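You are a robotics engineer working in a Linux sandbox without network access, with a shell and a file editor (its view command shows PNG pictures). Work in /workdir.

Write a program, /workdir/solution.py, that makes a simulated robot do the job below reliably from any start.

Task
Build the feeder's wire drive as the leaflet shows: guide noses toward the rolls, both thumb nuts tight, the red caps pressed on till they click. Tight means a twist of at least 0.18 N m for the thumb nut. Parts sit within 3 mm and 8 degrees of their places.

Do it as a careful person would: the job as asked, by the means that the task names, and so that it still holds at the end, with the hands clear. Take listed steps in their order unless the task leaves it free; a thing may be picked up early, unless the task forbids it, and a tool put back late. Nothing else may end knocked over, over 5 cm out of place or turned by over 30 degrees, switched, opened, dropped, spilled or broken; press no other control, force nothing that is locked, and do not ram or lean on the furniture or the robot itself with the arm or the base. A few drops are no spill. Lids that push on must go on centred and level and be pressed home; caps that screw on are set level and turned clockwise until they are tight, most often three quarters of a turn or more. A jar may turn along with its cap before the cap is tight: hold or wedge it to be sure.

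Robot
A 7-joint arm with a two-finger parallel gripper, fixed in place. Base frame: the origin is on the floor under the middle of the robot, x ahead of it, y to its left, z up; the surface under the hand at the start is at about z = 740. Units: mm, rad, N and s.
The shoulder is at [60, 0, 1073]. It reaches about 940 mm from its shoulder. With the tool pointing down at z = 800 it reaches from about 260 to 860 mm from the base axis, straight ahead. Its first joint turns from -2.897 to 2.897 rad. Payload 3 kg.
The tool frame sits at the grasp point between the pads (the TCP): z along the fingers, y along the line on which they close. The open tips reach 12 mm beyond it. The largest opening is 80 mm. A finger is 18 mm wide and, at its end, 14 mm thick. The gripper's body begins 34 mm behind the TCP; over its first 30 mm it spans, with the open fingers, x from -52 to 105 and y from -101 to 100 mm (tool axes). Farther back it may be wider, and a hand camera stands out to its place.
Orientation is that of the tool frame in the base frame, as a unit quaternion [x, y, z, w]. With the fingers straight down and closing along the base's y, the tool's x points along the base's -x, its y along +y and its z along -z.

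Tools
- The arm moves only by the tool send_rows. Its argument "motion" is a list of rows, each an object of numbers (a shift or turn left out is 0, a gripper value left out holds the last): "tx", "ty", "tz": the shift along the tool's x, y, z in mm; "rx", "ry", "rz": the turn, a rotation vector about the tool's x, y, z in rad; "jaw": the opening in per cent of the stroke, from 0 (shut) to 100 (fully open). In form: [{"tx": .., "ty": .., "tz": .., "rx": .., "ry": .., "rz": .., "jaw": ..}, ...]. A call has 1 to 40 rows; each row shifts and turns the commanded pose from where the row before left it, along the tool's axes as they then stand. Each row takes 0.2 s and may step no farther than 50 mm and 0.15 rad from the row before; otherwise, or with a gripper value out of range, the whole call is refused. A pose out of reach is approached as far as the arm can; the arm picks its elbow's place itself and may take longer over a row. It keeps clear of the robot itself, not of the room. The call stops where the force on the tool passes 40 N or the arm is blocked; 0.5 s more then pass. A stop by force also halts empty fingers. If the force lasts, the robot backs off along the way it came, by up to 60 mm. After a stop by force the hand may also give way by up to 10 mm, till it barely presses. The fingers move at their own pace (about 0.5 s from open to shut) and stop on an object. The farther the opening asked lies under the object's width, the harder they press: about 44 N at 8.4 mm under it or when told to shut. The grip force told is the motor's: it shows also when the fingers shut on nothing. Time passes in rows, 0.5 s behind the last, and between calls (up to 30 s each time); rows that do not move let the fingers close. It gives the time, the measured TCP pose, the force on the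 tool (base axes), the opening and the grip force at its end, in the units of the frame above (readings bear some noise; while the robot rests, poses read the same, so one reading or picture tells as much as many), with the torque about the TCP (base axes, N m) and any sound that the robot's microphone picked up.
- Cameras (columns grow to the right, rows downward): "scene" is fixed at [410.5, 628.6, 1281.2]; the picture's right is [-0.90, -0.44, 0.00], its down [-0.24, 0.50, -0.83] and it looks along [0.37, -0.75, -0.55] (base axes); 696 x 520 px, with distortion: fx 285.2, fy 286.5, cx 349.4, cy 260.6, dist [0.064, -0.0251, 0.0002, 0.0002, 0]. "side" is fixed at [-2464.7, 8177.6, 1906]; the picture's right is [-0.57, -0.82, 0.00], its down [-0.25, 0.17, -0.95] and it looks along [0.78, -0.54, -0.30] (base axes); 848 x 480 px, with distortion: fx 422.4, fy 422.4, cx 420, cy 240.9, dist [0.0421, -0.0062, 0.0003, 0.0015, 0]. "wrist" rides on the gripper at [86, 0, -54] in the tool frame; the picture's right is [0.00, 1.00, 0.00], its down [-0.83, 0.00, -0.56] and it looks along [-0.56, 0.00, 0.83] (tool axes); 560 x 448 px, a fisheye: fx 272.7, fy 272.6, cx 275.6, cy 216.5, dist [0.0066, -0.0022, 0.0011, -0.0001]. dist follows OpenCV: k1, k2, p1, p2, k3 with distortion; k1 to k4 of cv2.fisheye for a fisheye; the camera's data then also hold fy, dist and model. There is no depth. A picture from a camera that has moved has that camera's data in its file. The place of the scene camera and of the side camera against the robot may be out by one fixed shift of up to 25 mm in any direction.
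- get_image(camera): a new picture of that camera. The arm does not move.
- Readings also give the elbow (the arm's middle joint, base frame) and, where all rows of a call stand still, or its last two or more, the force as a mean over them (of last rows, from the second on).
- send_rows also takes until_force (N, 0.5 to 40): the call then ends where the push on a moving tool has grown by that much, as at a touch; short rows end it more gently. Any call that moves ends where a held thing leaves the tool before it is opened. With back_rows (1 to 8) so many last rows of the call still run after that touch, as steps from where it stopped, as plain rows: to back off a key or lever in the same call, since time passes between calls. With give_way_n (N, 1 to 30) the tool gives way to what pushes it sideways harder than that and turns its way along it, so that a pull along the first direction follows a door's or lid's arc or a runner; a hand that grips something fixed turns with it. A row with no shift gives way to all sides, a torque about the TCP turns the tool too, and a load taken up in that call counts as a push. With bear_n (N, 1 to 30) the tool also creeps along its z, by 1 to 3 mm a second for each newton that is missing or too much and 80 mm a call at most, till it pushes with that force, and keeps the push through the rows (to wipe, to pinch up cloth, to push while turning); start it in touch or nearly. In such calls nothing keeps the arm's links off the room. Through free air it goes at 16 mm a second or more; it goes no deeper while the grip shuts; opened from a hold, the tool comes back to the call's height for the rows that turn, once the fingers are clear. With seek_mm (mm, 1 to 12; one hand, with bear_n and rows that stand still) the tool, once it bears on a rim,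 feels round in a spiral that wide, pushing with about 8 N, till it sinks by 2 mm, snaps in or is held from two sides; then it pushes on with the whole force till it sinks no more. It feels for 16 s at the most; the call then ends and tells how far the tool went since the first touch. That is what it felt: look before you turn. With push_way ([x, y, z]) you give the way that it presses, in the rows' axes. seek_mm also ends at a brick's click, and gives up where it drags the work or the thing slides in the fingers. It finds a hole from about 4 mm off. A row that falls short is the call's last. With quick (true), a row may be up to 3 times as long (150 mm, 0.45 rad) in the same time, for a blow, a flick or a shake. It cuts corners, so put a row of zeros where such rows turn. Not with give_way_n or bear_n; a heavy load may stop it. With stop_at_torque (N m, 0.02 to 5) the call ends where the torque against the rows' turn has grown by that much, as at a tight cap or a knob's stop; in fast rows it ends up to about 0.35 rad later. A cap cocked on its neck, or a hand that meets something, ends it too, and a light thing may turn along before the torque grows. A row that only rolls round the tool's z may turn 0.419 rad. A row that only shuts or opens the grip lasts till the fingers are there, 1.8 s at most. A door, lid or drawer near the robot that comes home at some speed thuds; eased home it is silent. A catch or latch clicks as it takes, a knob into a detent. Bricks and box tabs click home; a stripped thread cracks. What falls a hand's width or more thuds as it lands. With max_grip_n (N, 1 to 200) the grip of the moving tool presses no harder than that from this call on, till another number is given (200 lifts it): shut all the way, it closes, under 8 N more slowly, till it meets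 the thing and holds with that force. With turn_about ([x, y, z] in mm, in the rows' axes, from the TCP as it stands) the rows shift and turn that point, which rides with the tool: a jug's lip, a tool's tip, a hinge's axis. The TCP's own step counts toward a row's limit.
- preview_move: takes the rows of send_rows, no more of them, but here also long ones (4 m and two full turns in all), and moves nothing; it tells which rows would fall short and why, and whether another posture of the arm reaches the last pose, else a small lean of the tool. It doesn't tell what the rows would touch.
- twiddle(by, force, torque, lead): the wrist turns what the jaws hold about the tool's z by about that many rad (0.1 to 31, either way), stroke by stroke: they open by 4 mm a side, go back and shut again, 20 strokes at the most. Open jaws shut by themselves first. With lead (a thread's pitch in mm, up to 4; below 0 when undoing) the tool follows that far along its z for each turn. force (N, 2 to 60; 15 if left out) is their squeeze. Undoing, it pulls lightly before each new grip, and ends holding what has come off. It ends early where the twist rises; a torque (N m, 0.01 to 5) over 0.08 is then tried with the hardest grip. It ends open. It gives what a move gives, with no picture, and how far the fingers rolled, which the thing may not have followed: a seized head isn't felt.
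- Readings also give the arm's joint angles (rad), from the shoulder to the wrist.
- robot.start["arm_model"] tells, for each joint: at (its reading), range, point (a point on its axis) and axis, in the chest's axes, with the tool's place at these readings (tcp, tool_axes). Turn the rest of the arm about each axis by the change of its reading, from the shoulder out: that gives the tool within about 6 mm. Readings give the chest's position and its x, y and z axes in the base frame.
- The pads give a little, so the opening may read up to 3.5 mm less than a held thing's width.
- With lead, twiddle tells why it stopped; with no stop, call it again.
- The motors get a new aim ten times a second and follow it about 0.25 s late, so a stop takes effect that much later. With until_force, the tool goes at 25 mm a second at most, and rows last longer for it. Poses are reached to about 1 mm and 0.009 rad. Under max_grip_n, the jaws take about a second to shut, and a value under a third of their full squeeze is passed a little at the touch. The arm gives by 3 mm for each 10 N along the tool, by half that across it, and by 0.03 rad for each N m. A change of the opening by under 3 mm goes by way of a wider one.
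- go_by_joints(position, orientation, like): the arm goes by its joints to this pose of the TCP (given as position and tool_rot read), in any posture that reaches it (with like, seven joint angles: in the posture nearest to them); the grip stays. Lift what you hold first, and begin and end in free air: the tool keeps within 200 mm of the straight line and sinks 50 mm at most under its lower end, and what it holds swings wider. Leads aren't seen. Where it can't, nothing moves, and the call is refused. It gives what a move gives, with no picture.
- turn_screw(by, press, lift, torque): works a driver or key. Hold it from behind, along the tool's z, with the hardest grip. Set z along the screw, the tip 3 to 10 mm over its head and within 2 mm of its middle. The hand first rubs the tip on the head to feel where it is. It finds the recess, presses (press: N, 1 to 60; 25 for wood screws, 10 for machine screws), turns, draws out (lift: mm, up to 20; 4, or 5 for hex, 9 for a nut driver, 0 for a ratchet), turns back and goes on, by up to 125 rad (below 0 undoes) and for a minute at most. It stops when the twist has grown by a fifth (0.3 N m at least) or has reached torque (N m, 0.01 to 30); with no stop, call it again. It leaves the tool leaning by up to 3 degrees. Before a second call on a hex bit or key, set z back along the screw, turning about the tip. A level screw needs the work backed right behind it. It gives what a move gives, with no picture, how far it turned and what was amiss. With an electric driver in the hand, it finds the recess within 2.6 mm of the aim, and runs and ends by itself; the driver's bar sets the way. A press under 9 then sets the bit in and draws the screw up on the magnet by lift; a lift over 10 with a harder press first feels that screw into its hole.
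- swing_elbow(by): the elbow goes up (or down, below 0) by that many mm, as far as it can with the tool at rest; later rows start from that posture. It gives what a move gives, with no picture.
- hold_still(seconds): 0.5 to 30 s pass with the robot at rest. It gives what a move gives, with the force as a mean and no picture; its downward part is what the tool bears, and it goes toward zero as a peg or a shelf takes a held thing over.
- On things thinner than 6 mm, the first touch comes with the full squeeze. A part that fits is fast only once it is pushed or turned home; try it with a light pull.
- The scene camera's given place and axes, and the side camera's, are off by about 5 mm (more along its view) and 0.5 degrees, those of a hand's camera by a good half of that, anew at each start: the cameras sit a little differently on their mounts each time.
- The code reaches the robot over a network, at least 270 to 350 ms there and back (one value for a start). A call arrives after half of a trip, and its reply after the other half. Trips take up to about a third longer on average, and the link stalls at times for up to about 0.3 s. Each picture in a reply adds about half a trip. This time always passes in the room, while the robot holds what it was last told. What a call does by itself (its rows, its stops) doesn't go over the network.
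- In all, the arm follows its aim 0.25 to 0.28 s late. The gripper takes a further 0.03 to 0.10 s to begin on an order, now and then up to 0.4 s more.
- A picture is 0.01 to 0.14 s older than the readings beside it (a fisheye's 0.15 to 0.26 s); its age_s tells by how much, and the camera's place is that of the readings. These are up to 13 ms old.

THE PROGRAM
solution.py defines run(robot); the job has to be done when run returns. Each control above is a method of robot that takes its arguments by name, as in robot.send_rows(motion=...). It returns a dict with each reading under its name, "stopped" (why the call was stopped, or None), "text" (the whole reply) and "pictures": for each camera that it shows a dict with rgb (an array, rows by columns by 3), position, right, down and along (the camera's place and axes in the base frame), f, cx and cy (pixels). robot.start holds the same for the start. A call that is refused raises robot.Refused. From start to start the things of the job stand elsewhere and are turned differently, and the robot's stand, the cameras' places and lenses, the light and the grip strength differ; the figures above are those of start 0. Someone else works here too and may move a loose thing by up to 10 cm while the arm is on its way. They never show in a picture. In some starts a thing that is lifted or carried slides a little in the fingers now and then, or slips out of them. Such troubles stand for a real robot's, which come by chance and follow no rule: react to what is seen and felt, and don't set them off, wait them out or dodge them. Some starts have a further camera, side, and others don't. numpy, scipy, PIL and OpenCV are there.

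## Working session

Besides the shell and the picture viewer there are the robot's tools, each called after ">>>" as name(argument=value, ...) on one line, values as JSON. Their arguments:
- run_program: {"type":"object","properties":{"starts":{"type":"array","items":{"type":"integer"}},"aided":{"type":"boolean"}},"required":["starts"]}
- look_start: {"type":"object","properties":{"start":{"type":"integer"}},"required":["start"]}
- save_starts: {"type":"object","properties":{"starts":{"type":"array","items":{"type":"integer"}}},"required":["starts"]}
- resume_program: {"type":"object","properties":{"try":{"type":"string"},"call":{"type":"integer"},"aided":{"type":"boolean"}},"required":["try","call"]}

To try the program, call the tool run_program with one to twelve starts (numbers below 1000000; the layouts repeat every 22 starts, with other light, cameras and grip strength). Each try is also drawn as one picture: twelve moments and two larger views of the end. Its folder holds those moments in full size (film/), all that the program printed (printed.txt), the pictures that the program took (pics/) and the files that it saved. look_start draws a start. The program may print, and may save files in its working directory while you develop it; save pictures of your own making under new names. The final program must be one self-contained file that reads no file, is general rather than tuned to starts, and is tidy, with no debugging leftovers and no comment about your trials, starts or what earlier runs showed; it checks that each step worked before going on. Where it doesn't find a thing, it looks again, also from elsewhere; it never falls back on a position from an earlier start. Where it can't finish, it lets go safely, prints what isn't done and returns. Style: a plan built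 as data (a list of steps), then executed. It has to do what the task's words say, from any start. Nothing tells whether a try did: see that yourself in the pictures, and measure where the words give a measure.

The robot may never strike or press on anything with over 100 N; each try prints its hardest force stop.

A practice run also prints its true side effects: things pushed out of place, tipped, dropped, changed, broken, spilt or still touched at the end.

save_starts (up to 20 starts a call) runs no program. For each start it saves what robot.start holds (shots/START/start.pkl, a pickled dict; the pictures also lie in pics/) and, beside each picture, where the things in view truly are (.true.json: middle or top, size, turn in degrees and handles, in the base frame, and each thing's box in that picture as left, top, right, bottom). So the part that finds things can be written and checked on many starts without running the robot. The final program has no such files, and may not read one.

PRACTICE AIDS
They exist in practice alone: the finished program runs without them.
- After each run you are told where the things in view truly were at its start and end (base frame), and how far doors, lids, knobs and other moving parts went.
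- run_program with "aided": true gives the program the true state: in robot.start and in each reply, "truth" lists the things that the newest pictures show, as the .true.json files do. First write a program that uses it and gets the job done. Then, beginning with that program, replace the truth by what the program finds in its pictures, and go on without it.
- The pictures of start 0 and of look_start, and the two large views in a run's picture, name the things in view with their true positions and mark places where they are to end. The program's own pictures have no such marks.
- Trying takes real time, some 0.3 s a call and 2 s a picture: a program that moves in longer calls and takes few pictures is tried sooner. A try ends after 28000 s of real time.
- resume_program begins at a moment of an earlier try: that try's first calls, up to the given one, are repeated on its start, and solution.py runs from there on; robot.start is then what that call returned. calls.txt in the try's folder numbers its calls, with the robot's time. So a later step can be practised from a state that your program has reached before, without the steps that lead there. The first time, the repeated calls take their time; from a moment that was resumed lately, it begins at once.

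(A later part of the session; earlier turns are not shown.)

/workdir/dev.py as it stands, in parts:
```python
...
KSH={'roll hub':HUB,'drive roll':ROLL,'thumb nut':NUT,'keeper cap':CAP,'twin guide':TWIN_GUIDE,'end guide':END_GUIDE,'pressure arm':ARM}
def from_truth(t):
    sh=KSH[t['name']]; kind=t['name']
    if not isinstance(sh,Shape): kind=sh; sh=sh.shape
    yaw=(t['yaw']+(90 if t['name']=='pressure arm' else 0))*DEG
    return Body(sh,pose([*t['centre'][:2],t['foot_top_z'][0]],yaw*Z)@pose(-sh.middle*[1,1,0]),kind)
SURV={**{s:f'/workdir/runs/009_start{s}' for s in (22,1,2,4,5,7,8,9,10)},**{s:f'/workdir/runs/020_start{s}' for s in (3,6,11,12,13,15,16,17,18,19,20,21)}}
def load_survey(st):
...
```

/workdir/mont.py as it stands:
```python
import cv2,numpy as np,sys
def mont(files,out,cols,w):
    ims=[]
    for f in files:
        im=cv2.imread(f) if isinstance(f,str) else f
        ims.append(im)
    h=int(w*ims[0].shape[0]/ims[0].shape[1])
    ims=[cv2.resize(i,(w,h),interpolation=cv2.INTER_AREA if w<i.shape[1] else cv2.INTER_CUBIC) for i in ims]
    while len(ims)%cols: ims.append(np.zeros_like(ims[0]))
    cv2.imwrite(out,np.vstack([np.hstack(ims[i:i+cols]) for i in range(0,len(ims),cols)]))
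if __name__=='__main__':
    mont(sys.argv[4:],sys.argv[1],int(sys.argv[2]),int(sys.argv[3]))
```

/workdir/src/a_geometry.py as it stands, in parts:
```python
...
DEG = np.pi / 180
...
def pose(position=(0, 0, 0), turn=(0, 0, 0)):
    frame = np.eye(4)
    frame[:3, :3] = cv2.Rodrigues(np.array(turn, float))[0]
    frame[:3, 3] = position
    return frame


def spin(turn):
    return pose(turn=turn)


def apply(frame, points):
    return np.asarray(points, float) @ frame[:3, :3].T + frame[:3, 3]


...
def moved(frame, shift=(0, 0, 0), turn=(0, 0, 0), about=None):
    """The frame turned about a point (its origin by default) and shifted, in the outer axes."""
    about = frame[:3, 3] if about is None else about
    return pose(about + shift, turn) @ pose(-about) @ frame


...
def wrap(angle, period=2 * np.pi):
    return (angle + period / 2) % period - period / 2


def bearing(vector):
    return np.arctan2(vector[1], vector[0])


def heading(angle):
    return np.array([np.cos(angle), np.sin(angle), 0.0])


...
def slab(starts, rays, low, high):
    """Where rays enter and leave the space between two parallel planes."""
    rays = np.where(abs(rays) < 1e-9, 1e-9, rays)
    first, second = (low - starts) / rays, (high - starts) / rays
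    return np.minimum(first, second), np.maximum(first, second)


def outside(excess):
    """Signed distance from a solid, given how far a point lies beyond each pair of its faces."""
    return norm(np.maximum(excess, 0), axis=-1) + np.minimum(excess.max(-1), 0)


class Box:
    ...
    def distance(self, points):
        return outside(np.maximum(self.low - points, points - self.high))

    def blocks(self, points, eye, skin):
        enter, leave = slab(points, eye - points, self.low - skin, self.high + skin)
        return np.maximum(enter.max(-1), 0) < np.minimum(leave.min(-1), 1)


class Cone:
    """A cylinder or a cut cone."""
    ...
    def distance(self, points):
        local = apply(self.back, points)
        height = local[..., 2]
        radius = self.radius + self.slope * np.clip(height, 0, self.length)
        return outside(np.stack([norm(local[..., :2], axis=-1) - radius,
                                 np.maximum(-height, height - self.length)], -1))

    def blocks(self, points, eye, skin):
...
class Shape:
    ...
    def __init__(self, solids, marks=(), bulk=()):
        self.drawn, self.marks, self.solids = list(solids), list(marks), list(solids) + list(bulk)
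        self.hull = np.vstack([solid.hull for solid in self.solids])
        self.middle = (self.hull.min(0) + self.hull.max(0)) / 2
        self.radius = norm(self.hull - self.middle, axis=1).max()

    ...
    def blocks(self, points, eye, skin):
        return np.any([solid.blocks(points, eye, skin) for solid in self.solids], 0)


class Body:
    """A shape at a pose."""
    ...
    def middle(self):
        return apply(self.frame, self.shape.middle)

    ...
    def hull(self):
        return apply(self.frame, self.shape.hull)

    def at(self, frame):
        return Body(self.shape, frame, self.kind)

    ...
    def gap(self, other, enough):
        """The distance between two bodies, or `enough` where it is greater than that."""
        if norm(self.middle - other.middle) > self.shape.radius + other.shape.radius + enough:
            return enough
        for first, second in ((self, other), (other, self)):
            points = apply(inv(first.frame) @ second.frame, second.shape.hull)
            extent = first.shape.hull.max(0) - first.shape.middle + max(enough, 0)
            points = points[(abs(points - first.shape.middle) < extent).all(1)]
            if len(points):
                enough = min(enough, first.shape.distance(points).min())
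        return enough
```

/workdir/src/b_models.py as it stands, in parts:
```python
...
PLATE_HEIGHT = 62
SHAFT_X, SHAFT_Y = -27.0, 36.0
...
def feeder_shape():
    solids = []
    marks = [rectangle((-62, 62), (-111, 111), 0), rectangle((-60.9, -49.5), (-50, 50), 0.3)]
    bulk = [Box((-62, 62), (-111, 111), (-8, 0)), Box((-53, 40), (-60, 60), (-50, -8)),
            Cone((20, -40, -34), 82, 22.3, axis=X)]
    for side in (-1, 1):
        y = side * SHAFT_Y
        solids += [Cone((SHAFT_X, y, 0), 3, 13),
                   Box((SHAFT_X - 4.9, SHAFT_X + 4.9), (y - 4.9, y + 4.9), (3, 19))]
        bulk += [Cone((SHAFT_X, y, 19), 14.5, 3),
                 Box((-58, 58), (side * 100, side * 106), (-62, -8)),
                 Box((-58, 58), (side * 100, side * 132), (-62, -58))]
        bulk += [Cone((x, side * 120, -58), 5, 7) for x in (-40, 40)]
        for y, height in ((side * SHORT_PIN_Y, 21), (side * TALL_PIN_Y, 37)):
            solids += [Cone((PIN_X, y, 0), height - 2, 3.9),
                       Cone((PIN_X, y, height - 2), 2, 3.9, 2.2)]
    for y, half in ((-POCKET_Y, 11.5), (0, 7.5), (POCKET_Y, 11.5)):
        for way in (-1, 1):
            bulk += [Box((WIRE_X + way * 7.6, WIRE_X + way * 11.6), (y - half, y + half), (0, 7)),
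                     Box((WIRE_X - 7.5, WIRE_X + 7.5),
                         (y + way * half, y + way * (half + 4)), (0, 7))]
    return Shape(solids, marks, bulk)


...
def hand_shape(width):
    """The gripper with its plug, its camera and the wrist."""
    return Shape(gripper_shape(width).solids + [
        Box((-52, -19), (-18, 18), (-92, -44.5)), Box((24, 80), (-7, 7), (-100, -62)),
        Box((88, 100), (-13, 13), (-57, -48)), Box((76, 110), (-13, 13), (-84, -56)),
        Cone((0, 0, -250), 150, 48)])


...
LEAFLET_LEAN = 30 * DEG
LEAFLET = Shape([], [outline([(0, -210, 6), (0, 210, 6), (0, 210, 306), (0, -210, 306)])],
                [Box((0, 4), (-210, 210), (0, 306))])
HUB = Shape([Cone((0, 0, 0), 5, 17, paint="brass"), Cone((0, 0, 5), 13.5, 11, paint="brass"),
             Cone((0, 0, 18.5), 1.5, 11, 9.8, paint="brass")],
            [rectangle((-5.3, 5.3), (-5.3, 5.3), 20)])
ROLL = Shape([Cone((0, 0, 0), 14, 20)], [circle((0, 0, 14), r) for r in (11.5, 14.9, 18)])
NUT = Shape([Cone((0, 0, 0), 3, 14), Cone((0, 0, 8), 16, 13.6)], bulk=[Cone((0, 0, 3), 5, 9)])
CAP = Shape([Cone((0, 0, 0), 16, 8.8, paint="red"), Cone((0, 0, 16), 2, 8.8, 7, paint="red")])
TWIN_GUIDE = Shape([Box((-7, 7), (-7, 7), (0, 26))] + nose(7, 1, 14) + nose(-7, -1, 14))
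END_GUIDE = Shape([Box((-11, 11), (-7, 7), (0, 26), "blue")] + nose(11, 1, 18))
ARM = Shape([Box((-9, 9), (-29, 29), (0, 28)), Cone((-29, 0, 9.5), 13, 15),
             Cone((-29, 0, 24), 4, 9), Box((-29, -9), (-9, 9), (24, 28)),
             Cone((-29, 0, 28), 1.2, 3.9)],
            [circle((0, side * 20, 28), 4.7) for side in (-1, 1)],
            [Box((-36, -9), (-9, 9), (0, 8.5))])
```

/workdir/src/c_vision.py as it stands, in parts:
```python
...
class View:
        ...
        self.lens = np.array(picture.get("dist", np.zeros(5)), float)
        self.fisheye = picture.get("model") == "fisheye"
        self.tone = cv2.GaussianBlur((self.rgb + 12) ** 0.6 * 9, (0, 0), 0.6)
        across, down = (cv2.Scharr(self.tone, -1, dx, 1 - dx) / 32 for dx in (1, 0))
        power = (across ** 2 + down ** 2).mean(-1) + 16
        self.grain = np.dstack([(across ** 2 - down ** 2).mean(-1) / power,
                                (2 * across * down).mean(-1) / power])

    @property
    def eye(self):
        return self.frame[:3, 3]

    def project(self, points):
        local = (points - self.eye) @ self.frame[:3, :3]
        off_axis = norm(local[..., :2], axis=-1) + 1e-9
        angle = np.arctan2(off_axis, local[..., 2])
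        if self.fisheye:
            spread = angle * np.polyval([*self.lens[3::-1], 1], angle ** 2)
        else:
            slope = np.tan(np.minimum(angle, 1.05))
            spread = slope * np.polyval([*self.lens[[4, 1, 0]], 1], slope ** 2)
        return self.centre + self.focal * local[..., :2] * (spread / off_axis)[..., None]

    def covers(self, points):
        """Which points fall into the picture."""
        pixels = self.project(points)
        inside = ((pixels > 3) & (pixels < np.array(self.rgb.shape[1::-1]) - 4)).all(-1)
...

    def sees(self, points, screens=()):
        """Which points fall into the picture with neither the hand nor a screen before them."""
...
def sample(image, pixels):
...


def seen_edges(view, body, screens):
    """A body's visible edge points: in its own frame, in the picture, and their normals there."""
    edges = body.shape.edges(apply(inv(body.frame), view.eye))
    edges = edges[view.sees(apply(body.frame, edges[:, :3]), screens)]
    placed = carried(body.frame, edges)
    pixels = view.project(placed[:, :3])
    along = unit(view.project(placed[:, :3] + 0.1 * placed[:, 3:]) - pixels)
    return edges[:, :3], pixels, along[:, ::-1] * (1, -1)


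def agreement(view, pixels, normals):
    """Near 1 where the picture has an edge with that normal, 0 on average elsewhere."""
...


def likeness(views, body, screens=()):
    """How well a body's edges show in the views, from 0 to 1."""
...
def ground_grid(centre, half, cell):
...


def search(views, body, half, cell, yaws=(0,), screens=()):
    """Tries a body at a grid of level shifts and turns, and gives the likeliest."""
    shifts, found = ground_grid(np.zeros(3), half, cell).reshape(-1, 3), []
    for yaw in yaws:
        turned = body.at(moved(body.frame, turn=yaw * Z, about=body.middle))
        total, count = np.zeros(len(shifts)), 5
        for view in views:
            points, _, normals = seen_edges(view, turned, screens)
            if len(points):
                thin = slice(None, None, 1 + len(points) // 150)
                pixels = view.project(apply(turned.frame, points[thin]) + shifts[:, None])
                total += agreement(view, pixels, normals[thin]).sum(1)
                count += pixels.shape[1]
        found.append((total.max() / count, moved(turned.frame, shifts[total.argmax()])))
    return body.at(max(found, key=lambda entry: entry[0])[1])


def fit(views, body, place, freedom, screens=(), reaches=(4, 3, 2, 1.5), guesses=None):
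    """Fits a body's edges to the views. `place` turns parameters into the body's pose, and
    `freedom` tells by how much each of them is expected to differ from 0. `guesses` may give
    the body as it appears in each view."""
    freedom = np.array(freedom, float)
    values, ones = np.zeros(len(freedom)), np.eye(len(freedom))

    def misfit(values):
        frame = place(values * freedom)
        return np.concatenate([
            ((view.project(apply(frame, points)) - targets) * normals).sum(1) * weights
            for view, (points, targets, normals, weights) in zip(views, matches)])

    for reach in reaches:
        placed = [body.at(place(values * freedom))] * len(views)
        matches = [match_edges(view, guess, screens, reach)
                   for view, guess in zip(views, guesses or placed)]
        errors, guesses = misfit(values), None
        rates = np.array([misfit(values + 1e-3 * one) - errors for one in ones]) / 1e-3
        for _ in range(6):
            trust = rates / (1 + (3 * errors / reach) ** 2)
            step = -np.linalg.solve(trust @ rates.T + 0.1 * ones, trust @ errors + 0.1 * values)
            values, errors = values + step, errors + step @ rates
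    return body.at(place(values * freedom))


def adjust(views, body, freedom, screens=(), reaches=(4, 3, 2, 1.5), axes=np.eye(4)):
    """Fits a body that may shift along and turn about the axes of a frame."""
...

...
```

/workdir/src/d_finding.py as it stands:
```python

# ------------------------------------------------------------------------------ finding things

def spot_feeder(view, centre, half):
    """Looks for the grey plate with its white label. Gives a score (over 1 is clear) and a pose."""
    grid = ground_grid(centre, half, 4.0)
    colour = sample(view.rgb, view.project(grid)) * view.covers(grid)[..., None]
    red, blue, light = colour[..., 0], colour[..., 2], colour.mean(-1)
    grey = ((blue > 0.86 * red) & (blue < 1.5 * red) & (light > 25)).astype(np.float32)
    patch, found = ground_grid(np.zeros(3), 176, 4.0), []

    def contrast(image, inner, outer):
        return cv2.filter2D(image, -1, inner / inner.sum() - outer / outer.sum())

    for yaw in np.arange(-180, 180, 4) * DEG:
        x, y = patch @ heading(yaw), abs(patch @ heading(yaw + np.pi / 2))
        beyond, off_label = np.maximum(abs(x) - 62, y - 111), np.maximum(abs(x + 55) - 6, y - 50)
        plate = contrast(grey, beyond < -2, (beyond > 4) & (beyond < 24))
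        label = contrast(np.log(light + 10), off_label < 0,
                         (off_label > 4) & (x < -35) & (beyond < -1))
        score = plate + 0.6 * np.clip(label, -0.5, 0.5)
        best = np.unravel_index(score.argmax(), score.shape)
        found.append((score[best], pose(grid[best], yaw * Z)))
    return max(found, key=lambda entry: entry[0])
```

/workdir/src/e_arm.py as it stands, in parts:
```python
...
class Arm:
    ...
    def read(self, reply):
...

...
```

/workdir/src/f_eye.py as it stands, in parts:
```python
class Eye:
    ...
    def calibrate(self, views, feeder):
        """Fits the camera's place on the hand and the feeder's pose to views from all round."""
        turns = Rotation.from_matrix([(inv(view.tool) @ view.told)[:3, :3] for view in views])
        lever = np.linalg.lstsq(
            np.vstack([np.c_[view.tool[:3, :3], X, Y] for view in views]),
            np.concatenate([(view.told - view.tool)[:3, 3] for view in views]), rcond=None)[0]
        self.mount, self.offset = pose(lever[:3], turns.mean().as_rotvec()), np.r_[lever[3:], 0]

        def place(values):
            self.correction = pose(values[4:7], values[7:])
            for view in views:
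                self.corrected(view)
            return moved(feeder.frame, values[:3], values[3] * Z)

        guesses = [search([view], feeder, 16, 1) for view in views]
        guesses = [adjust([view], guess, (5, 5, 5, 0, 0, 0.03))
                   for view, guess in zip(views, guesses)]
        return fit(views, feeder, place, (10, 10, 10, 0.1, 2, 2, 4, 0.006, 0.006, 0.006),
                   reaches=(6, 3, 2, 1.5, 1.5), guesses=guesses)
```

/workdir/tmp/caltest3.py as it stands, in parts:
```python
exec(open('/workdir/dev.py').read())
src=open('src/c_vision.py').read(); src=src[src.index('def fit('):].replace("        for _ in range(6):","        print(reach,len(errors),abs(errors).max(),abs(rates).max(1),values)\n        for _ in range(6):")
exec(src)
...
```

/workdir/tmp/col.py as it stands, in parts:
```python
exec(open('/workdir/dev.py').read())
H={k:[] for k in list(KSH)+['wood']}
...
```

View /workdir/tmp/v.png

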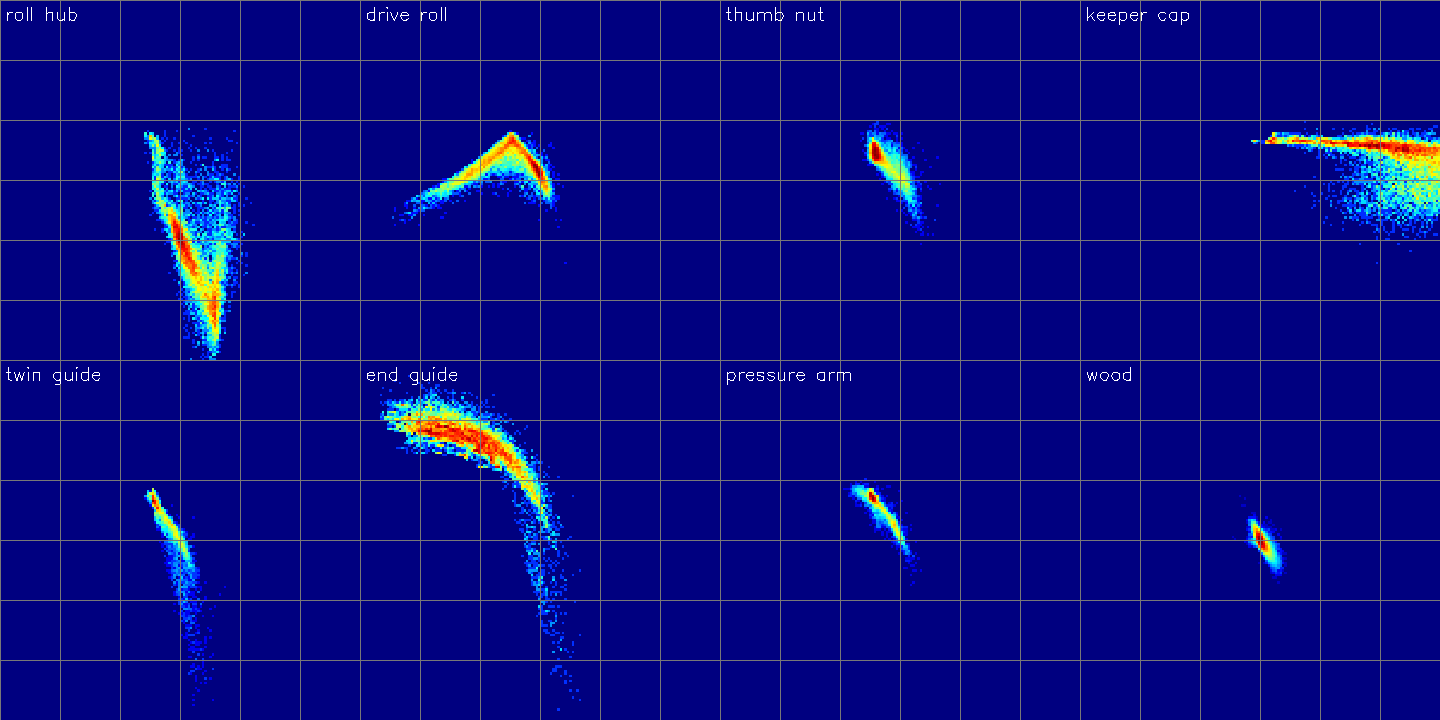

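```bash
cd /workdir && python3 - <<'E'
s=open('src/a_geometry.py').read()
s=s.replace('''        self.middle = (self.hull.min(0) + self.hull.max(0)) / 2
''','''        self.low, self.high = self.hull.min(0), self.hull.max(0)
        self.middle = (self.low + self.high) / 2
''')
s=s.replace('''        return np.any([solid.blocks(points, eye, skin) for solid in self.solids], 0)
''','''        hit = crosses(points, eye, self.low - 1 - skin, self.high + 1 + skin)
        if hit.any():
            hit[hit] = np.any([solid.blocks(points[hit], eye, skin) for solid in self.solids], 0)
        return hit
''')
s=s.replace('''        enter, leave = slab(points, eye - points, self.low - skin, self.high + skin)
        return np.maximum(enter.max(-1), 0) < np.minimum(leave.min(-1), 1)
''','''        return crosses(points, eye, self.low - skin, self.high + skin)
''')
s=s.replace('''def outside(excess):''','''def crosses(points, eye, low, high):
    """Which lines of sight pass through a box."""
    enter, leave = slab(points, eye - points, low, high)
    return np.maximum(enter.max(-1), 0) < np.minimum(leave.min(-1), 1)


def outside(excess):''')
s=s.replace("extent = first.shape.hull.max(0) - first.shape.middle","extent = first.shape.high - first.shape.middle")
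open('src/a_geometry.py','w').write(s)

s=open('src/b_models.py').read()
s=s.replace("Cone((SHAFT_X, y, 0), 3, 13)","Cone((SHAFT_X, y, 0), 3.5, 13)").replace("(y - 4.9, y + 4.9), (3, 19))","(y - 4.9, y + 4.9), (4, 19))").replace("Cone((0, 0, -250), 150, 48)","Cone((0, 0, -330), 230, 55, 45)")
s+='''
# A grip: the line on which the fingers close, the width, and points to hold, the best first.
Grip = namedtuple("Grip", "axis width points")
# `turns` are those about a part's z that leave it looking the same.
Kind = namedtuple("Kind", "name shape paint turns grips")


def turns(count):
    return tuple(np.arange(count) * 2 * np.pi / count)


def grips(angles, width, heights):
    return [Grip(heading(angle), width, np.outer(heights, Z)) for angle in angles]


ROUND, ACROSS = turns(24), [np.pi / 2]
KINDS = [
    Kind("roll hub", HUB, "brass", turns(4), grips(ROUND[:12], 22, (13.5, 17))),
    Kind("drive roll", ROLL, "green", ROUND, grips(ROUND[:12], 40, (8.5, 12))),
    Kind("thumb nut", NUT, "dark", ROUND, grips(ROUND[:12], 28, (15, 20))),
    Kind("twin guide", TWIN_GUIDE, "light", turns(2), grips(ACROSS, 14, (17, 22))),
    Kind("end guide", END_GUIDE, "blue", turns(1), grips(ACROSS, 14, (17, 22))),
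    Kind("pressure arm", ARM, "light", turns(1), grips(ACROSS, 58, (22, 24))),
    Kind("keeper cap", CAP, "red", ROUND, grips(ROUND[:12], 18, (9.5, 14)))]
'''
open('src/b_models.py','w').write(s)

open('src/d_finding.py','w').write('''

# ------------------------------------------------------------------------------ finding things

CELL = 4.0
LEVEL = (4, 4, 0, 0, 0, 0.1)
PAINTS = ("red", "blue", "brass", "green", "dark", "light", "table")


def best_match(grid, half, yaws, score):
    """The best pose of a pattern on a grid; `score` is given the pattern's own coordinates."""
    patch, found = ground_grid(np.zeros(3), half, CELL), []
    for yaw in yaws:
        scores = score(patch @ heading(yaw), abs(patch @ heading(yaw + np.pi / 2)))
        best = np.unravel_index(scores.argmax(), scores.shape)
        found.append((scores[best], pose(grid[best], yaw * Z)))
    return max(found, key=lambda entry: entry[0])


def contrast(image, inner, outer):
    return cv2.filter2D(image, -1, inner / inner.sum() - outer / outer.sum())


def spot_feeder(view, centre, half):
    """Looks for the grey plate with its white label. Gives a score (over 1 is clear) and a pose."""
    grid = ground_grid(centre, half, CELL)
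    colour = sample(view.rgb, view.project(grid)) * view.covers(grid)[..., None]
    red, blue, light = colour[..., 0], colour[..., 2], colour.mean(-1)
    grey = ((blue > 0.86 * red) & (blue < 1.5 * red) & (light > 25)).astype(np.float32)

    def score(x, y):
        beyond, off_label = np.maximum(abs(x) - 62, y - 111), np.maximum(abs(x + 55) - 6, y - 50)
        label = contrast(np.log(light + 10), off_label < 0,
                         (off_label > 4) & (x < -35) & (beyond < -1))
        return (contrast(grey, beyond < -2, (beyond > 4) & (beyond < 24))
                + 0.6 * np.clip(label, -0.5, 0.5))

    return best_match(grid, 176, turns(90), score)


def tint(colour):
    """Red against green, green against blue, and brightness, as logarithms."""
    return np.log(colour + 10) @ np.array([[1, 0, 1 / 3], [-1, 1, 1 / 3], [0, -1, 1 / 3]])


def table_tint(views, feeder):
    points = apply(feeder.frame, ground_grid(-PLATE_HEIGHT * Z, 160, 8).reshape(-1, 3))
    colours = [sample(view.rgb, view.project(points))[view.sees(points, [feeder])]
               for view in views]
    return np.median(tint(np.vstack(colours)), 0)


def paint_counts(views, points, screens, table):
    """For each point and each paint, how many views show that paint there."""
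    flat = points.reshape(-1, 3)
    counts = np.zeros((len(flat), len(PAINTS)), np.float32)
    for view in views:
        sights = view.eye - flat
        seen = np.flatnonzero(norm(sights[:, :2], axis=1) < 1.6 * sights[:, 2])
        seen = seen[view.sees(flat[seen], screens)]
        column, row = view.project(flat[seen]).round().astype(int).T
        red, yellow, bright = (tint(view.rgb[row, column]) - table).T
        neutral = red + yellow < -0.3
        tests = [red > 0.45, yellow < -0.58, (yellow > 0.32) & (red > -0.2),
                 red < 0.6 * yellow - 0.2, neutral & (bright < -0.7), neutral]
        counts[seen, np.select(tests, range(len(tests)), len(tests))] += 1
    return counts.reshape(points.shape[:-1] + (-1,))


def find_leaflet(views, feeder, table):
    """The leaflet that stands behind the feeder, or None."""
    grid = ground_grid(apply(feeder.frame, (200, 0, -PLATE_HEIGHT)), 480, CELL)
    counts = paint_counts(views, grid, [feeder], table)
    covered = (counts.sum(-1) > 0) - 2 * (counts[..., -1] > 0.25 * counts.sum(-1))

    def score(x, y):
        beyond = np.maximum(-x, y - 210)
        return contrast(np.float32(covered), (beyond < 0) & (x < 60),
                        (beyond > 0) & (beyond < 30) & (x < 60))

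    yaws = bearing(feeder.frame[:3, 0]) + np.arange(-40, 41, 2) * DEG
    match, frame = best_match(grid, 256, yaws, score)
    leaflet = Body(LEAFLET, frame @ spin(LEAFLET_LEAN * Y))
    leaflet = search(views, leaflet, 24, 2, np.arange(-2, 3) * DEG, [feeder])
    return match, adjust(views, leaflet, LEVEL, [feeder])


def clearest(views, body, screens, count=4):
    """The views that show the most of a body, and show it largest."""
    def worth(view):
        return view.sees(body.hull, screens).mean() ** 2 / norm(view.eye - body.middle)

    return sorted(views, key=worth, reverse=True)[:count]


def peaks(image, least):
    """Rows and columns of the local maxima."""
    return np.argwhere((image > least) & (image == cv2.dilate(image, np.ones((7, 7)))))


def find_parts(views, grid, screens, table, kinds):
    """Finds parts on a grid at the table's level. Gives them with their likeness, the
    likeliest first, and for each cell the room to the next thing or to the table's edge."""
    counts = paint_counts(views, grid + 16 * Z, screens, table)
    shares = counts / (counts.sum(-1, keepdims=True) + 0.1)
    _, labels, stats, _ = cv2.connectedComponentsWithStats(
        cv2.erode(np.uint8(shares[..., -1] > 0.6), np.ones((3, 3))))
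    bare = np.uint8(labels == 1 + stats[1:, cv2.CC_STAT_AREA].argmax())
    top = cv2.fillConvexPoly(0 * bare, cv2.convexHull(cv2.findNonZero(bare)), 1)
    found = []
    for kind in kinds:
        share = cv2.GaussianBlur(top * shares[..., PAINTS.index(kind.paint)], (0, 0),
                                 0.55 * (kind.shape.high - kind.shape.middle)[:2].min() / CELL + 0.5)
        for cell in peaks(share, 0.08):
            part = Body(kind.shape, pose(grid[tuple(cell)] - kind.shape.middle * (1, 1, 0)), kind)
            near = clearest(views, part, screens)
            yaws = np.arange(0, 2 * np.pi / len(kind.turns) - 0.1, 10 * DEG)
            part = adjust(near, search(near, part, 12, 1.5, yaws, screens), LEVEL, screens)
            found.append((likeness(near, part, screens), share[tuple(cell)], part))
    return found, shares, top
''')
E
cat > tmp/findtest.py <<'E'
exec(open('/workdir/dev.py').read())
import sys
ims=[]; T={k.name:[] for k in KINDS}; Fa={k.name:[] for k in KINDS}
for st in [int(a) for a in sys.argv[1:]] or sorted(SURV):
    views,f,truth,eye,start=load_survey(st); t0=time.time()
    table=table_tint(views[:-6],f); m,L=find_leaflet(views[:-6],f,table); t1=time.time()
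    Lt=[t for t in truth if t['name']=='leaflet'][0]; U=L.frame@spin(-LEAFLET_LEAN*Y)
    grid=ground_grid(apply(f.frame,[0,0,-62]),600,CELL)
    found,shares,top=find_parts(views,grid,[f,L],table,KINDS)
    print(st,'leaf %.2f %.2f'%(m,likeness(views[:-6],L,[f])),apply(inv(U),Lt['centre'])[:2].round(),'%.1f'%(bearing(U[:3,0])/DEG-Lt['yaw']-90),'%.1fs %.1fs'%(t1-t0,time.time()-t1),len(found),end=' ')
    parts=[from_truth(t) for t in truth if t['name'] in KSH]; got=set()
    for l,sh,b in found:
        i=np.argmin([norm(p.middle-b.middle) for p in parts]); p=parts[i]; d=norm((p.middle-b.middle)[:2]); dy=wrap(bearing(p.frame[:3,0])-bearing(b.frame[:3,0]),2*np.pi/len(b.kind.turns))/DEG
        if p.kind==b.kind.name and d<3 and abs(dy)<10: T[p.kind].append((l,sh,d)); got.add(i)
        else: Fa[b.kind.name].append((round(l,2),round(float(sh),2),st,p.kind[:7] if d<40 else tuple(b.middle[:2].round())))
    print('missing',[(p.kind,p.middle.round()) for i,p in enumerate(parts) if i not in got])
    ims.append(np.uint8(shares@np.array([[0,0,255],[255,0,0],[0,220,255],[0,255,0],[255,0,255],[255,255,255],[60,90,120]])*(.5+.5*top[...,None])))
for k in T:
    a=np.array(T[k]); print(k,'true like',np.percentile(a[:,0],[0,10,50]),'share',np.percentile(a[:,1],[0,10,50]),'d',np.percentile(a[:,2],[50,100]),'\n   false',len(Fa[k]),str(sorted(Fa[k],key=lambda e:-e[0])[:6]).replace('np.float64',''))
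mont(ims[:12],'tmp/v.png',4,400)
E
python3 tmp/findtest.py
```

```text
Still running in the background as job /tmp/bash_jobs.1000/010fd813795a (pid 3002).
```

View /workdir/tmp/v.png

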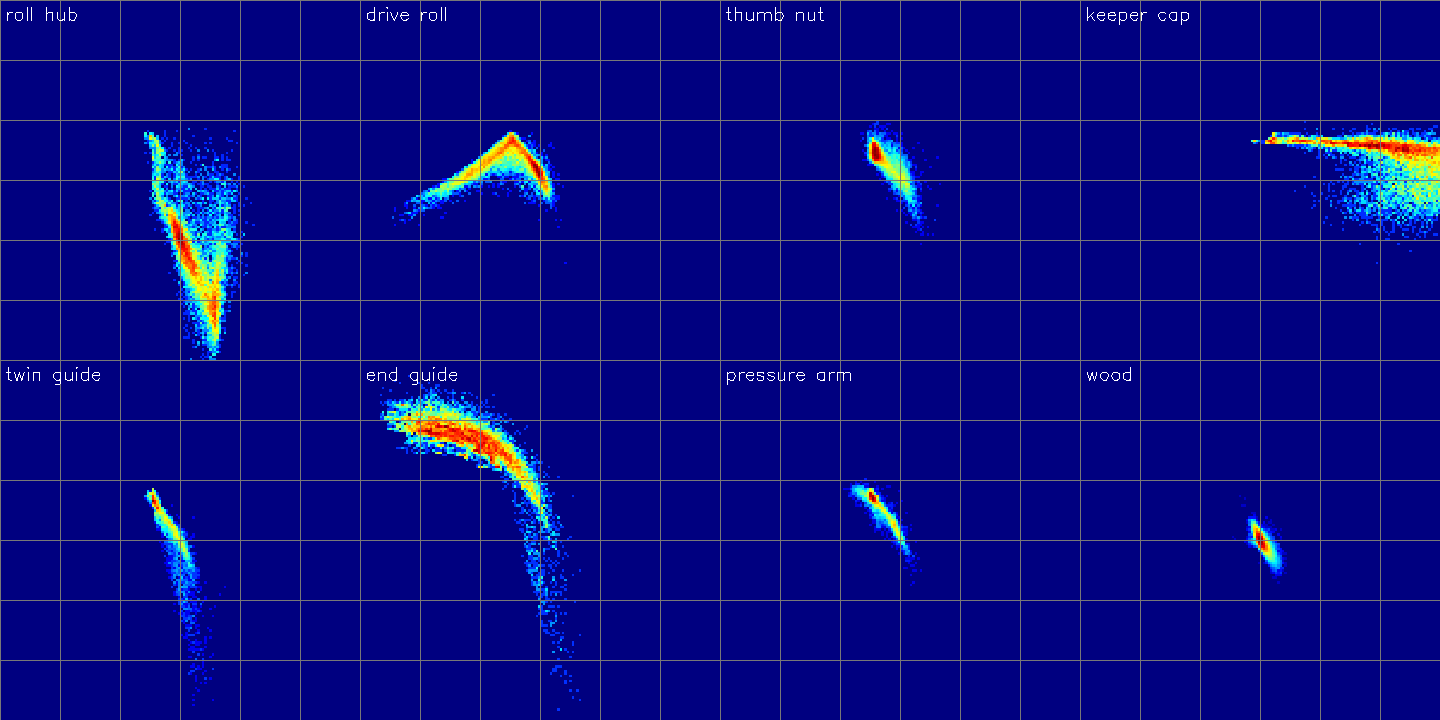

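```bash
cd /workdir && kill -- -$(cat /tmp/bash_jobs.1000/010fd813795a/pid); timeout 300 python3 -u tmp/findtest.py 3 20 | cut -c1-330
```

```text
3 leaf 1.76 0.96 [101.  -0.] 0.2 0.9s 32.0s 100 missing []
20 leaf 1.73 0.96 [100.   0.] -0.2 0.9s 30.8s 94 missing [('pressure arm', array([ 681., -362.,  755.]))]
roll hub true like [0.63 0.64 0.66] share [0.3  0.36 0.52] d [0.5 0.8] 
   false 37 [((0.25), 0.13, 20, ((994.0), (447.0))), ((0.14), 0.09, 20, ((783.0), (619.0))), ((0.13), 0.08, 3, ((292.0), (-476.0))), ((0.13), 0.09, 3, 'end gui'), ((0.13), 0.11, 20, ((359.0), (-619.0))), ((0.13), 0.49, 20, ((229.0), (359.0)))]
drive roll true like [0.75 0.75 0.76] share [0.25 0.26 0.28] d [0.35 1.07] 
   false 12 [((0.51), 0.46, 20, ((998.0), (-454.0))), ((0.4), 0.14, 3, 'roll hu'), ((0.27), 0.67, 20, ((960.0), (-432.0))), ((0.25), 0.71, 3, ((1009.0), (-381.0))), ((0.1), 0.1, 20, ((1106.0), (-477.0))), ((0.09), 0.25, 3, ((279.0), (504.0)))]
thumb nut true like [0.63 0.65 0.72] share [0.17 0.22 0.39] d [0.73 1.47] 
   false 20 [((0.57), 0.29, 20, 'pressur'), ((0.44), 0.22, 3, 'pressur'), ((0.44), 0.35, 20, 'pressur'), ((0.38), 0.19, 3, 'pressur'), ((0.38), 0.11, 3, 'end gui'), ((0.25), 0.12, 3, ((653.0), (172.0)))]
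twin guide true like [0.32 0.33 0.33] share [0.57 0.58 0.61] d [0.36 0.45] 
   false 61 [((0.68), 0.17, 3, ((949.0), (311.0))), ((0.37), 0.21, 3, ((1061.0), (309.0))), ((0.3), 0.09, 3, 'roll hu'), ((0.28), 0.09, 20, 'end gui'), ((0.25), 0.27, 20, ((961.0), (-304.0))), ((0.24), 0.25, 3, ((1000.0), (313.0)))]
end guide true like [0.44 0.46 0.51] share [0.75 0.77 0.82] d [0.64 1.14] 
   false 13 [((0.12), 0.92, 3, 'keeper '), ((0.12), 0.38, 20, ((597.0), (112.0))), ((0.1), 0.33, 3, ((738.0), (-69.0))), ((0.08), 0.23, 3, ((796.0), (662.0))), ((0.07), 0.14, 3, ((672.0), (662.0))), ((0.07), 0.88, 20, ((661.0), (132.0)))]
pressure arm true like [0.59 0.61 0.65] share [0.49 0.5  0.55] d [0.37 0.39] 
   false 26 [((0.24), 0.6, 20, 'pressur'), ((0.17), 0.16, 3, ((1071.0), (-93.0))), ((0.17), 0.12, 20, 'drive r'), ((0.15), 0.12, 3, 'drive r'), ((0.14), 0.13, 3, 'thumb n'), ((0.14), 0.11, 20, 'drive r')]
keeper cap true like [0.7  0.71 0.79] share [0.57 0.58 0.63] d [0.86 1.08] 
   false 0 []bash: kill: (-3002) - No such process
```

View /workdir/tmp/v.png

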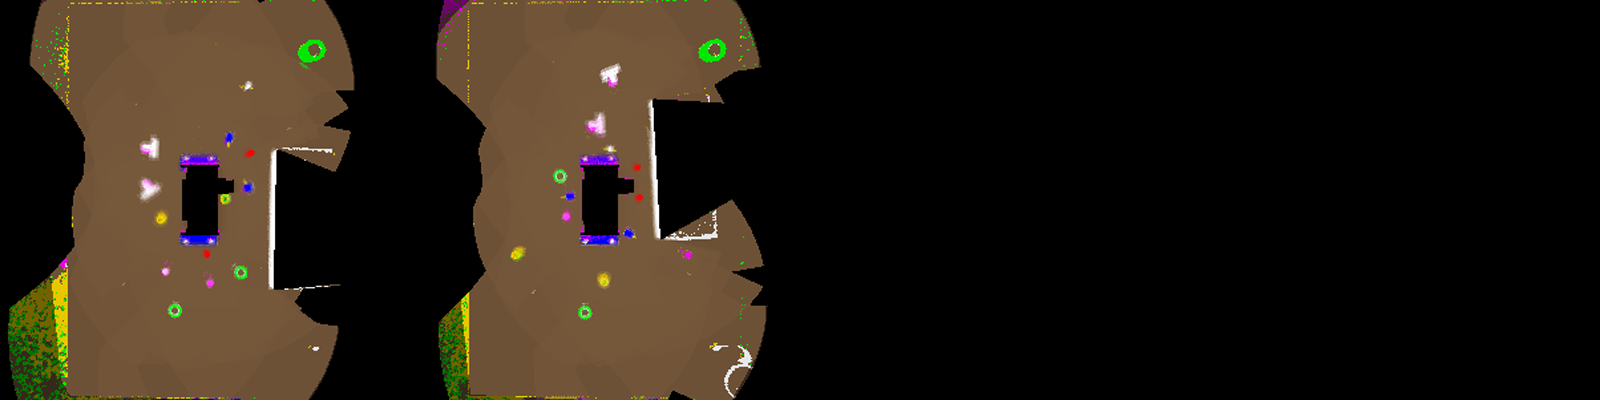

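```bash
cd /workdir && cut -c1-260 /tmp/bash_jobs.1000/010fd813795a/stdout | sed 's/array//g; s/\.0)/)/g'
```

```text
1 leaf 1.71 0.95 [100.   1.] -0.4 0.7s 26.2s 84 missing []
2 leaf 1.73 0.96 [99. -0.] -0.4 0.7s 28.9s 98 missing []
3 leaf 1.76 0.96 [101.  -0.] 0.2 0.8s 28.0s 100 missing []
4 leaf 1.74 0.96 [100.  -1.] 0.6 0.7s 29.0s 94 missing []
5 leaf 1.71 0.95 [100.  -1.] -0.1 0.7s 31.6s 92 missing []
6 leaf 1.70 0.95 [100.   0.] -0.1 0.9s 37.5s 114 missing []
7 leaf 1.72 0.93 [100.  -0.] 0.5 0.7s 33.0s 108 missing [('end guide', ([ 575., -264.,  753.]))]
8 leaf 1.72 0.95 [100.  -0.] -0.3 0.7s 28.6s 84 missing []
9 leaf 1.70 0.96 [99. -0.] 0.5 0.8s 33.1s 85 missing []
10 leaf 1.72 0.95 [100.   1.] -0.3 0.7s 32.2s 87 missing []
11 leaf 1.69 0.96 [99.  0.] 0.3 0.8s 33.8s 104 missing []
12 leaf 1.72 0.96 [100.   1.] -0.1 0.9s 31.4s 102 missing []
13 leaf 1.75 0.95 [100.   1.] -0.4 0.9s 36.7s 108 missing []
15 leaf 1.77 0.96 [100.  -1.] 0.3 0.8s 26.8s 86 missing []
16 leaf 1.73 0.95 [100.   1.] 0.3 0.9s 30.3s 74 missing []
17 leaf 1.74 0.95 [100.   1.] -0.5 0.9s 30.7s 94 missing []
18 leaf 1.75 0.96 [100.   1.] -0.5 0.8s 30.2s 107 missing []
19 leaf 1.73 0.96 [99.  0.] -0.4 0.8s 26.9s 83 missing []
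20 leaf 1.73 0.96 [100.   0.] -0.2 0.8s 30.1s 94 missing [('pressure arm', ([ 681., -362.,  755.]))]
21 leaf 1.71 0.96 [100.   0.] 0.0 0.8s 27.9s 77 missing []
22 leaf 1.74 0.96 [100.   1.] -0.5 0.6s 26.5s 75 missing []
roll hub true like [0.49 0.56 0.65] share [0.3  0.43 0.53] d [0.61 1.34] 
   false 248 [((0.27), 0.09, 1, ((459), (1020))), ((0.27), 0.12, 19, ((457), (1020))), ((0.26), 0.09, 6, 'end gui'), ((0.25), 0.1, 2, ((421), (1056))), ((0.25), 0.13, 20, ((994), (447))), ((0.24), 0.17, 12, ((994), (549)))]
drive roll true like [0.72 0.75 0.8 ] share [0.17 0.19 0.26] d [0.56 1.31] 
   false 128 [((0.59), 0.46, 22, ((1047), (-455))), ((0.57), 0.44, 5, ((997), (-453))), ((0.56), 0.44, 12, ((997), (-353))), ((0.56), 0.44, 16, ((1098), (-402))), ((0.55), 0.43, 10, ((997), (-354))), ((0.53), 0.47, 13, ((997), (-454)))]
thumb nut true like [0.63 0.7  0.75] share [0.13 0.29 0.41] d [0.87 2.99] 
   false 274 [((0.72), 0.1, 1, 'drive r'), ((0.66), 0.08, 7, ((736), (-51))), ((0.66), 0.17, 8, 'keeper '), ((0.61), 0.16, 11, ((739), (-51))), ((0.61), 0.08, 15, 'drive r'), ((0.58), 0.29, 6, 'pressur')]
twin guide true like [0.26 0.29 0.36] share [0.44 0.49 0.55] d [0.59 1.29] 
   false 607 [((0.74), 0.12, 13, ((933), (293))), ((0.71), 0.12, 13, ((932), (293))), ((0.68), 0.17, 3, ((949), (311))), ((0.57), 0.15, 13, ((970), (289))), ((0.51), 0.12, 17, ((813), (527))), ((0.45), 0.1, 17, ((832), (544)))]
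end guide true like [0.37 0.44 0.52] share [0.7  0.76 0.82] d [0.67 1.18] 
   false 160 [((0.5), 0.76, 7, 'end gui'), ((0.26), 0.9, 9, ((300), (691))), ((0.25), 0.23, 11, ((593), (-103))), ((0.25), 0.89, 15, ((297), (688))), ((0.24), 0.39, 6, ((577), (715))), ((0.22), 0.48, 5, ((606), (113)))]
pressure arm true like [0.55 0.56 0.61] share [0.48 0.55 0.56] d [0.47 1.14] 
   false 261 [((0.41), 0.14, 2, 'drive r'), ((0.37), 0.15, 6, 'drive r'), ((0.36), 0.18, 17, 'drive r'), ((0.35), 0.18, 7, 'drive r'), ((0.33), 0.16, 15, 'drive r'), ((0.27), 0.16, 17, 'drive r')]
keeper cap true like [0.56 0.66 0.74] share [0.51 0.57 0.62] d [0.65 1.39] 
   false 1 [((0.06), 0.08, 6, ((683), (-501)))]
```

```bash
cd /workdir && python3 - <<'E'
s=open('src/a_geometry.py').read()
s=s.replace('''    @property
    def hull(self):
        return apply(self.frame, self.shape.hull)
''','''    @property
    def pivot(self):
        return apply(self.frame, self.shape.middle * Z)

    @property
    def hull(self):
        return apply(self.frame, self.shape.hull)
''')
open('src/a_geometry.py','w').write(s)

s=open('src/c_vision.py').read()
i=s.index('def search('); j=s.index('def fit(')
s=s[:i]+'''def search(views, body, half, cell, yaws=(0,), screens=()):
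    """Tries a body at a grid of level shifts. Gives the best for each yaw, the likeliest first."""
    shifts, found = ground_grid(np.zeros(3), half, cell).reshape(-1, 3), []
    for yaw in yaws:
        turned = body.at(moved(body.frame, turn=yaw * Z, about=body.pivot))
        total, count = np.zeros(len(shifts)), 5
        for view in views:
            points, pixels, normals = seen_edges(view, turned, screens, 150)
            if len(points):
                points = apply(turned.frame, points)
                rates = np.array([view.project(points + axis) - pixels for axis in (X, Y, Z)])
                total += agreement(view, np.tensordot(shifts, rates, 1), normals).sum(1)
                count += len(points)
        found.append((total.max() / count, moved(turned.frame, shifts[total.argmax()])))
    return [body.at(frame) for _, frame in sorted(found, key=lambda entry: -entry[0])]


'''+s[j:]
s=s.replace("def seen_edges(view, body, screens):","def seen_edges(view, body, screens, most=2000):").replace('''    edges = edges[view.sees(apply(body.frame''','''    edges = edges[::1 + len(edges) // most]
    edges = edges[view.sees(apply(body.frame''')
open('src/c_vision.py','w').write(s)
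s=open('src/f_eye.py').read().replace("search([view], feeder, 16, 1) for","search([view], feeder, 16, 1)[0] for"); open('src/f_eye.py','w').write(s)

s=open('src/b_models.py').read()
i=s.index('# `turns` are those')
s=s[:i]+'''# `turns` leave a part looking the same; `likeness` is what its edges usually score.
Kind = namedtuple("Kind", "name shape paint likeness turns grips")


def turns(count):
    return tuple(np.arange(count) * 2 * np.pi / count)


def grips(angles, width, heights):
    return [Grip(heading(angle), width, np.outer(heights, Z)) for angle in angles]


ROUND, ACROSS = turns(24), [np.pi / 2]
K_HUB = Kind("roll hub", HUB, "brass", 0.62, turns(4), grips(ROUND[:12], 22, (13.5, 17)))
K_ROLL = Kind("drive roll", ROLL, "green", 0.75, ROUND, grips(ROUND[:12], 40, (8.5, 12)))
K_NUT = Kind("thumb nut", NUT, "dark", 0.7, ROUND, grips(ROUND[:12], 28, (15, 20)))
K_TWIN = Kind("twin guide", TWIN_GUIDE, "light", 0.35, turns(2), grips(ACROSS, 14, (17, 22)))
K_END = Kind("end guide", END_GUIDE, "blue", 0.5, turns(1), grips(ACROSS, 14, (17, 22)))
K_ARM = Kind("pressure arm", ARM, "light", 0.6, turns(1), grips(ACROSS, 58, (22, 24)))
K_CAP = Kind("keeper cap", CAP, "red", 0.7, ROUND, grips(ROUND[:12], 18, (9.5, 14)))
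KINDS = [K_ROLL, K_HUB, K_CAP, K_END, K_ARM, K_TWIN, K_NUT]
'''
open('src/b_models.py','w').write(s)

s=open('src/d_finding.py').read()
s=s.replace('''    match, frame = best_match(grid, 256, yaws, score)
    leaflet = Body(LEAFLET, frame @ spin(LEAFLET_LEAN * Y))
    leaflet = search(views, leaflet, 24, 2, np.arange(-2, 3) * DEG, [feeder])
    return match, adjust(views, leaflet, LEVEL, [feeder])
''','''    leaflet = Body(LEAFLET, best_match(grid, 256, yaws, score)[1] @ spin(LEAFLET_LEAN * Y))
    leaflet = search(views, leaflet, 24, 2, np.arange(-2, 3) * DEG, [feeder])[0]
    leaflet = adjust(views, leaflet, LEVEL, [feeder])
    return leaflet if likeness(views, leaflet, [feeder]) > 0.5 else None
''')
i=s.index('def clearest(')
s=s[:i]+'''def visibility(view, body, screens):
    return view.sees(body.hull[::3], screens).mean()


def clearest(views, body, screens, count=4):
    """The views that show the most of a body, and show it largest."""
    def worth(view):
        return visibility(view, body, screens) ** 2 / norm(view.eye - body.middle)

    return sorted(views, key=worth, reverse=True)[:count]


def locate(views, part, screens, half=14):
    """Fits a part in any yaw near where it is thought to be. Gives a score near 1 and the part."""
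    yaws = np.arange(0, 2 * np.pi / len(part.kind.turns) - 0.1, 10 * DEG)
    fits = [adjust(views, guess, LEVEL, screens, (3, 2, 1.5))
            for guess in search(views, part, half, 1.4, yaws, screens)[:4]]
    return max(((likeness(views, fitted, screens) / part.kind.likeness, fitted) for fitted in fits),
               key=lambda entry: entry[0])


def peaks(image, least, most):
    """Rows and columns of the highest local maxima."""
    cells = np.argwhere((image > least) & (image == cv2.dilate(image, np.ones((7, 7)))))
    return sorted(map(tuple, cells), key=lambda cell: -image[cell])[:most]


def find_parts(views, grid, shares, screens, wanted):
    """Finds the wanted kinds of parts where a map of the paints shows their colours."""
    parts = []
    for kind in KINDS:
        count, found = sum(other is kind for other in wanted), []
        blur = 0.28 * (kind.shape.high - kind.shape.low)[:2].min() / CELL + 0.5
        share = cv2.GaussianBlur(shares[..., PAINTS.index(kind.paint)], (0, 0), blur)
        for cell in peaks(share, 0.08, 12 if count else 0):
            part = Body(kind.shape, pose(grid[cell]), kind)
            others = parts + [other for _, other in found]
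            if all(other.distance(part.pivot) > 5 for other in others + screens):
                score, part = locate(clearest(views, part, screens), part, screens)
                if score > 0.55 and all(part.gap(other, 0) > -2 for other in others):
                    found.append((score * share[cell] ** 0.5, part))
        parts += [part for _, part in sorted(found, key=lambda entry: -entry[0])[:count]]
        DBG.append((kind.name, sorted([round(float(s),2) for s,_ in found])[::-1],count))
    return parts
DBG=[]
'''
s=s.replace('''        seen = seen[view.sees(flat[seen], screens)]
''','''        below = flat[seen] - rise * sights[seen] / sights[seen, 2:]
        seen = seen[view.sees(below, screens)]
''').replace('''def paint_counts(views, points, screens, table):
    """For each point and each paint, how many views show that paint there."""
    flat = points.reshape(-1, 3)
''','''def paint_map(views, grid, screens, table, rise=0):
    """For each cell, at a rise above it, the share of the views that show each paint."""
    flat = grid.reshape(-1, 3) + rise * Z
''').replace('''    return counts.reshape(points.shape[:-1] + (-1,))
''','''    return (counts / (counts.sum(1, keepdims=True) + 0.3)).reshape(grid.shape[:2] + (-1,))
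''').replace('''    counts = paint_counts(views, grid, [feeder], table)
    covered = (counts.sum(-1) > 0) - 2 * (counts[..., -1] > 0.25 * counts.sum(-1))
''','''    shares = paint_map(views, grid, [feeder], table)
    covered = shares.any(-1) - 2 * (shares[..., -1] > 0.2)
''').replace("neutral & (bright < -0.7), neutral]","neutral & (bright < -0.7), neutral, bright < -0.7]").replace('"light", "table")','"light", "shade", "table")')
open('src/d_finding.py','w').write(s)
E
cat > tmp/findtest.py <<'E'
exec(open('/workdir/dev.py').read())
import sys
ims=[]
for st in [int(a) for a in sys.argv[1:]] or sorted(SURV):
    views,f,truth,eye,start=load_survey(st); DBG.clear()
    table=table_tint(views[:-6],f); L=find_leaflet(views[:-6],f,table); t1=time.time()
    grid=ground_grid(apply(f.frame,[0,0,-62]),600,CELL)
    shares=paint_map(views,grid,[f,L],table,16)*(norm(grid[...,:2]-[60,0],axis=-1)<915)[...,None]
    found=find_parts(views,grid,shares,[f,L],KINDS+[k for k in KINDS if k is not K_TWIN])
    parts=[from_truth(t) for t in truth if t['name'] in KSH]; got=set()
    for b in found:
        i=np.argmin([norm(p.middle-b.middle) for p in parts]); p=parts[i]; d=norm((p.middle-b.middle)[:2]); dy=wrap(bearing(p.frame[:3,0])-bearing(b.frame[:3,0]),2*np.pi/len(b.kind.turns))/DEG
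        if p.kind==b.kind.name and d<3 and abs(dy)<10: got.add(i)
    print(st,'%.0fs'%(time.time()-t1),[(n[-5:],s) for n,s,c in DBG if len(s)!=c],[(p.kind,p.middle.round()) for i,p in enumerate(parts) if i not in got] or '')
    pickle.dump((f.frame,L.frame,[(p.kind,p.frame) for p in parts]),open(f'tmp/world_{st}.pkl','wb'))
    ims.append(np.uint8(shares@np.array([[0,0,255],[255,0,0],[0,220,255],[0,255,0],[255,0,255],[255,255,255],[30,30,30],[60,90,120]])))
mont(ims[:4],'tmp/v.png',4,400)
E
(OMP_NUM_THREADS=1 python3 -u tmp/findtest.py 1 2 3 4 5 6 7 8 9 10 11 > tmp/o1.txt 2>&1 &  OMP_NUM_THREADS=1 python3 -u tmp/findtest.py 12 13 15 16 17 18 19 20 21 22 > tmp/o2.txt 2>&1; wait); cat tmp/o1.txt tmp/o2.txt
```

```text
Traceback (most recent call last):
  File "/workdir/tmp/findtest.py", line 8, in <module>
    shares=paint_map(views,grid,[f,L],table,16)*(norm(grid[...,:2]-[60,0],axis=-1)<915)[...,None]
           ~~~~~~~~~^^^^^^^^^^^^^^^^^^^^^^^^^^^
  File "/workdir/src/d_finding.py", line 61, in paint_map
    seen = seen[view.sees(below, screens)]
                ~~~~~~~~~^^^^^^^^^^^^^^^^
  File "/workdir/src/c_vision.py", line 49, in sees
    seen &= ~body.blocks(points, self.eye)
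             ^^^^^^^^^^^
AttributeError: 'NoneType' object has no attribute 'blocks'
Traceback (most recent call last):
  File "/workdir/tmp/findtest.py", line 8, in <module>
    shares=paint_map(views,grid,[f,L],table,16)*(norm(grid[...,:2]-[60,0],axis=-1)<915)[...,None]
           ~~~~~~~~~^^^^^^^^^^^^^^^^^^^^^^^^^^^
  File "/workdir/src/d_finding.py", line 61, in paint_map
    seen = seen[view.sees(below, screens)]
                ~~~~~~~~~^^^^^^^^^^^^^^^^
  File "/workdir/src/c_vision.py", line 49, in sees
    seen &= ~body.blocks(points, self.eye)
             ^^^^^^^^^^^
AttributeError: 'NoneType' object has no attribute 'blocks'
```

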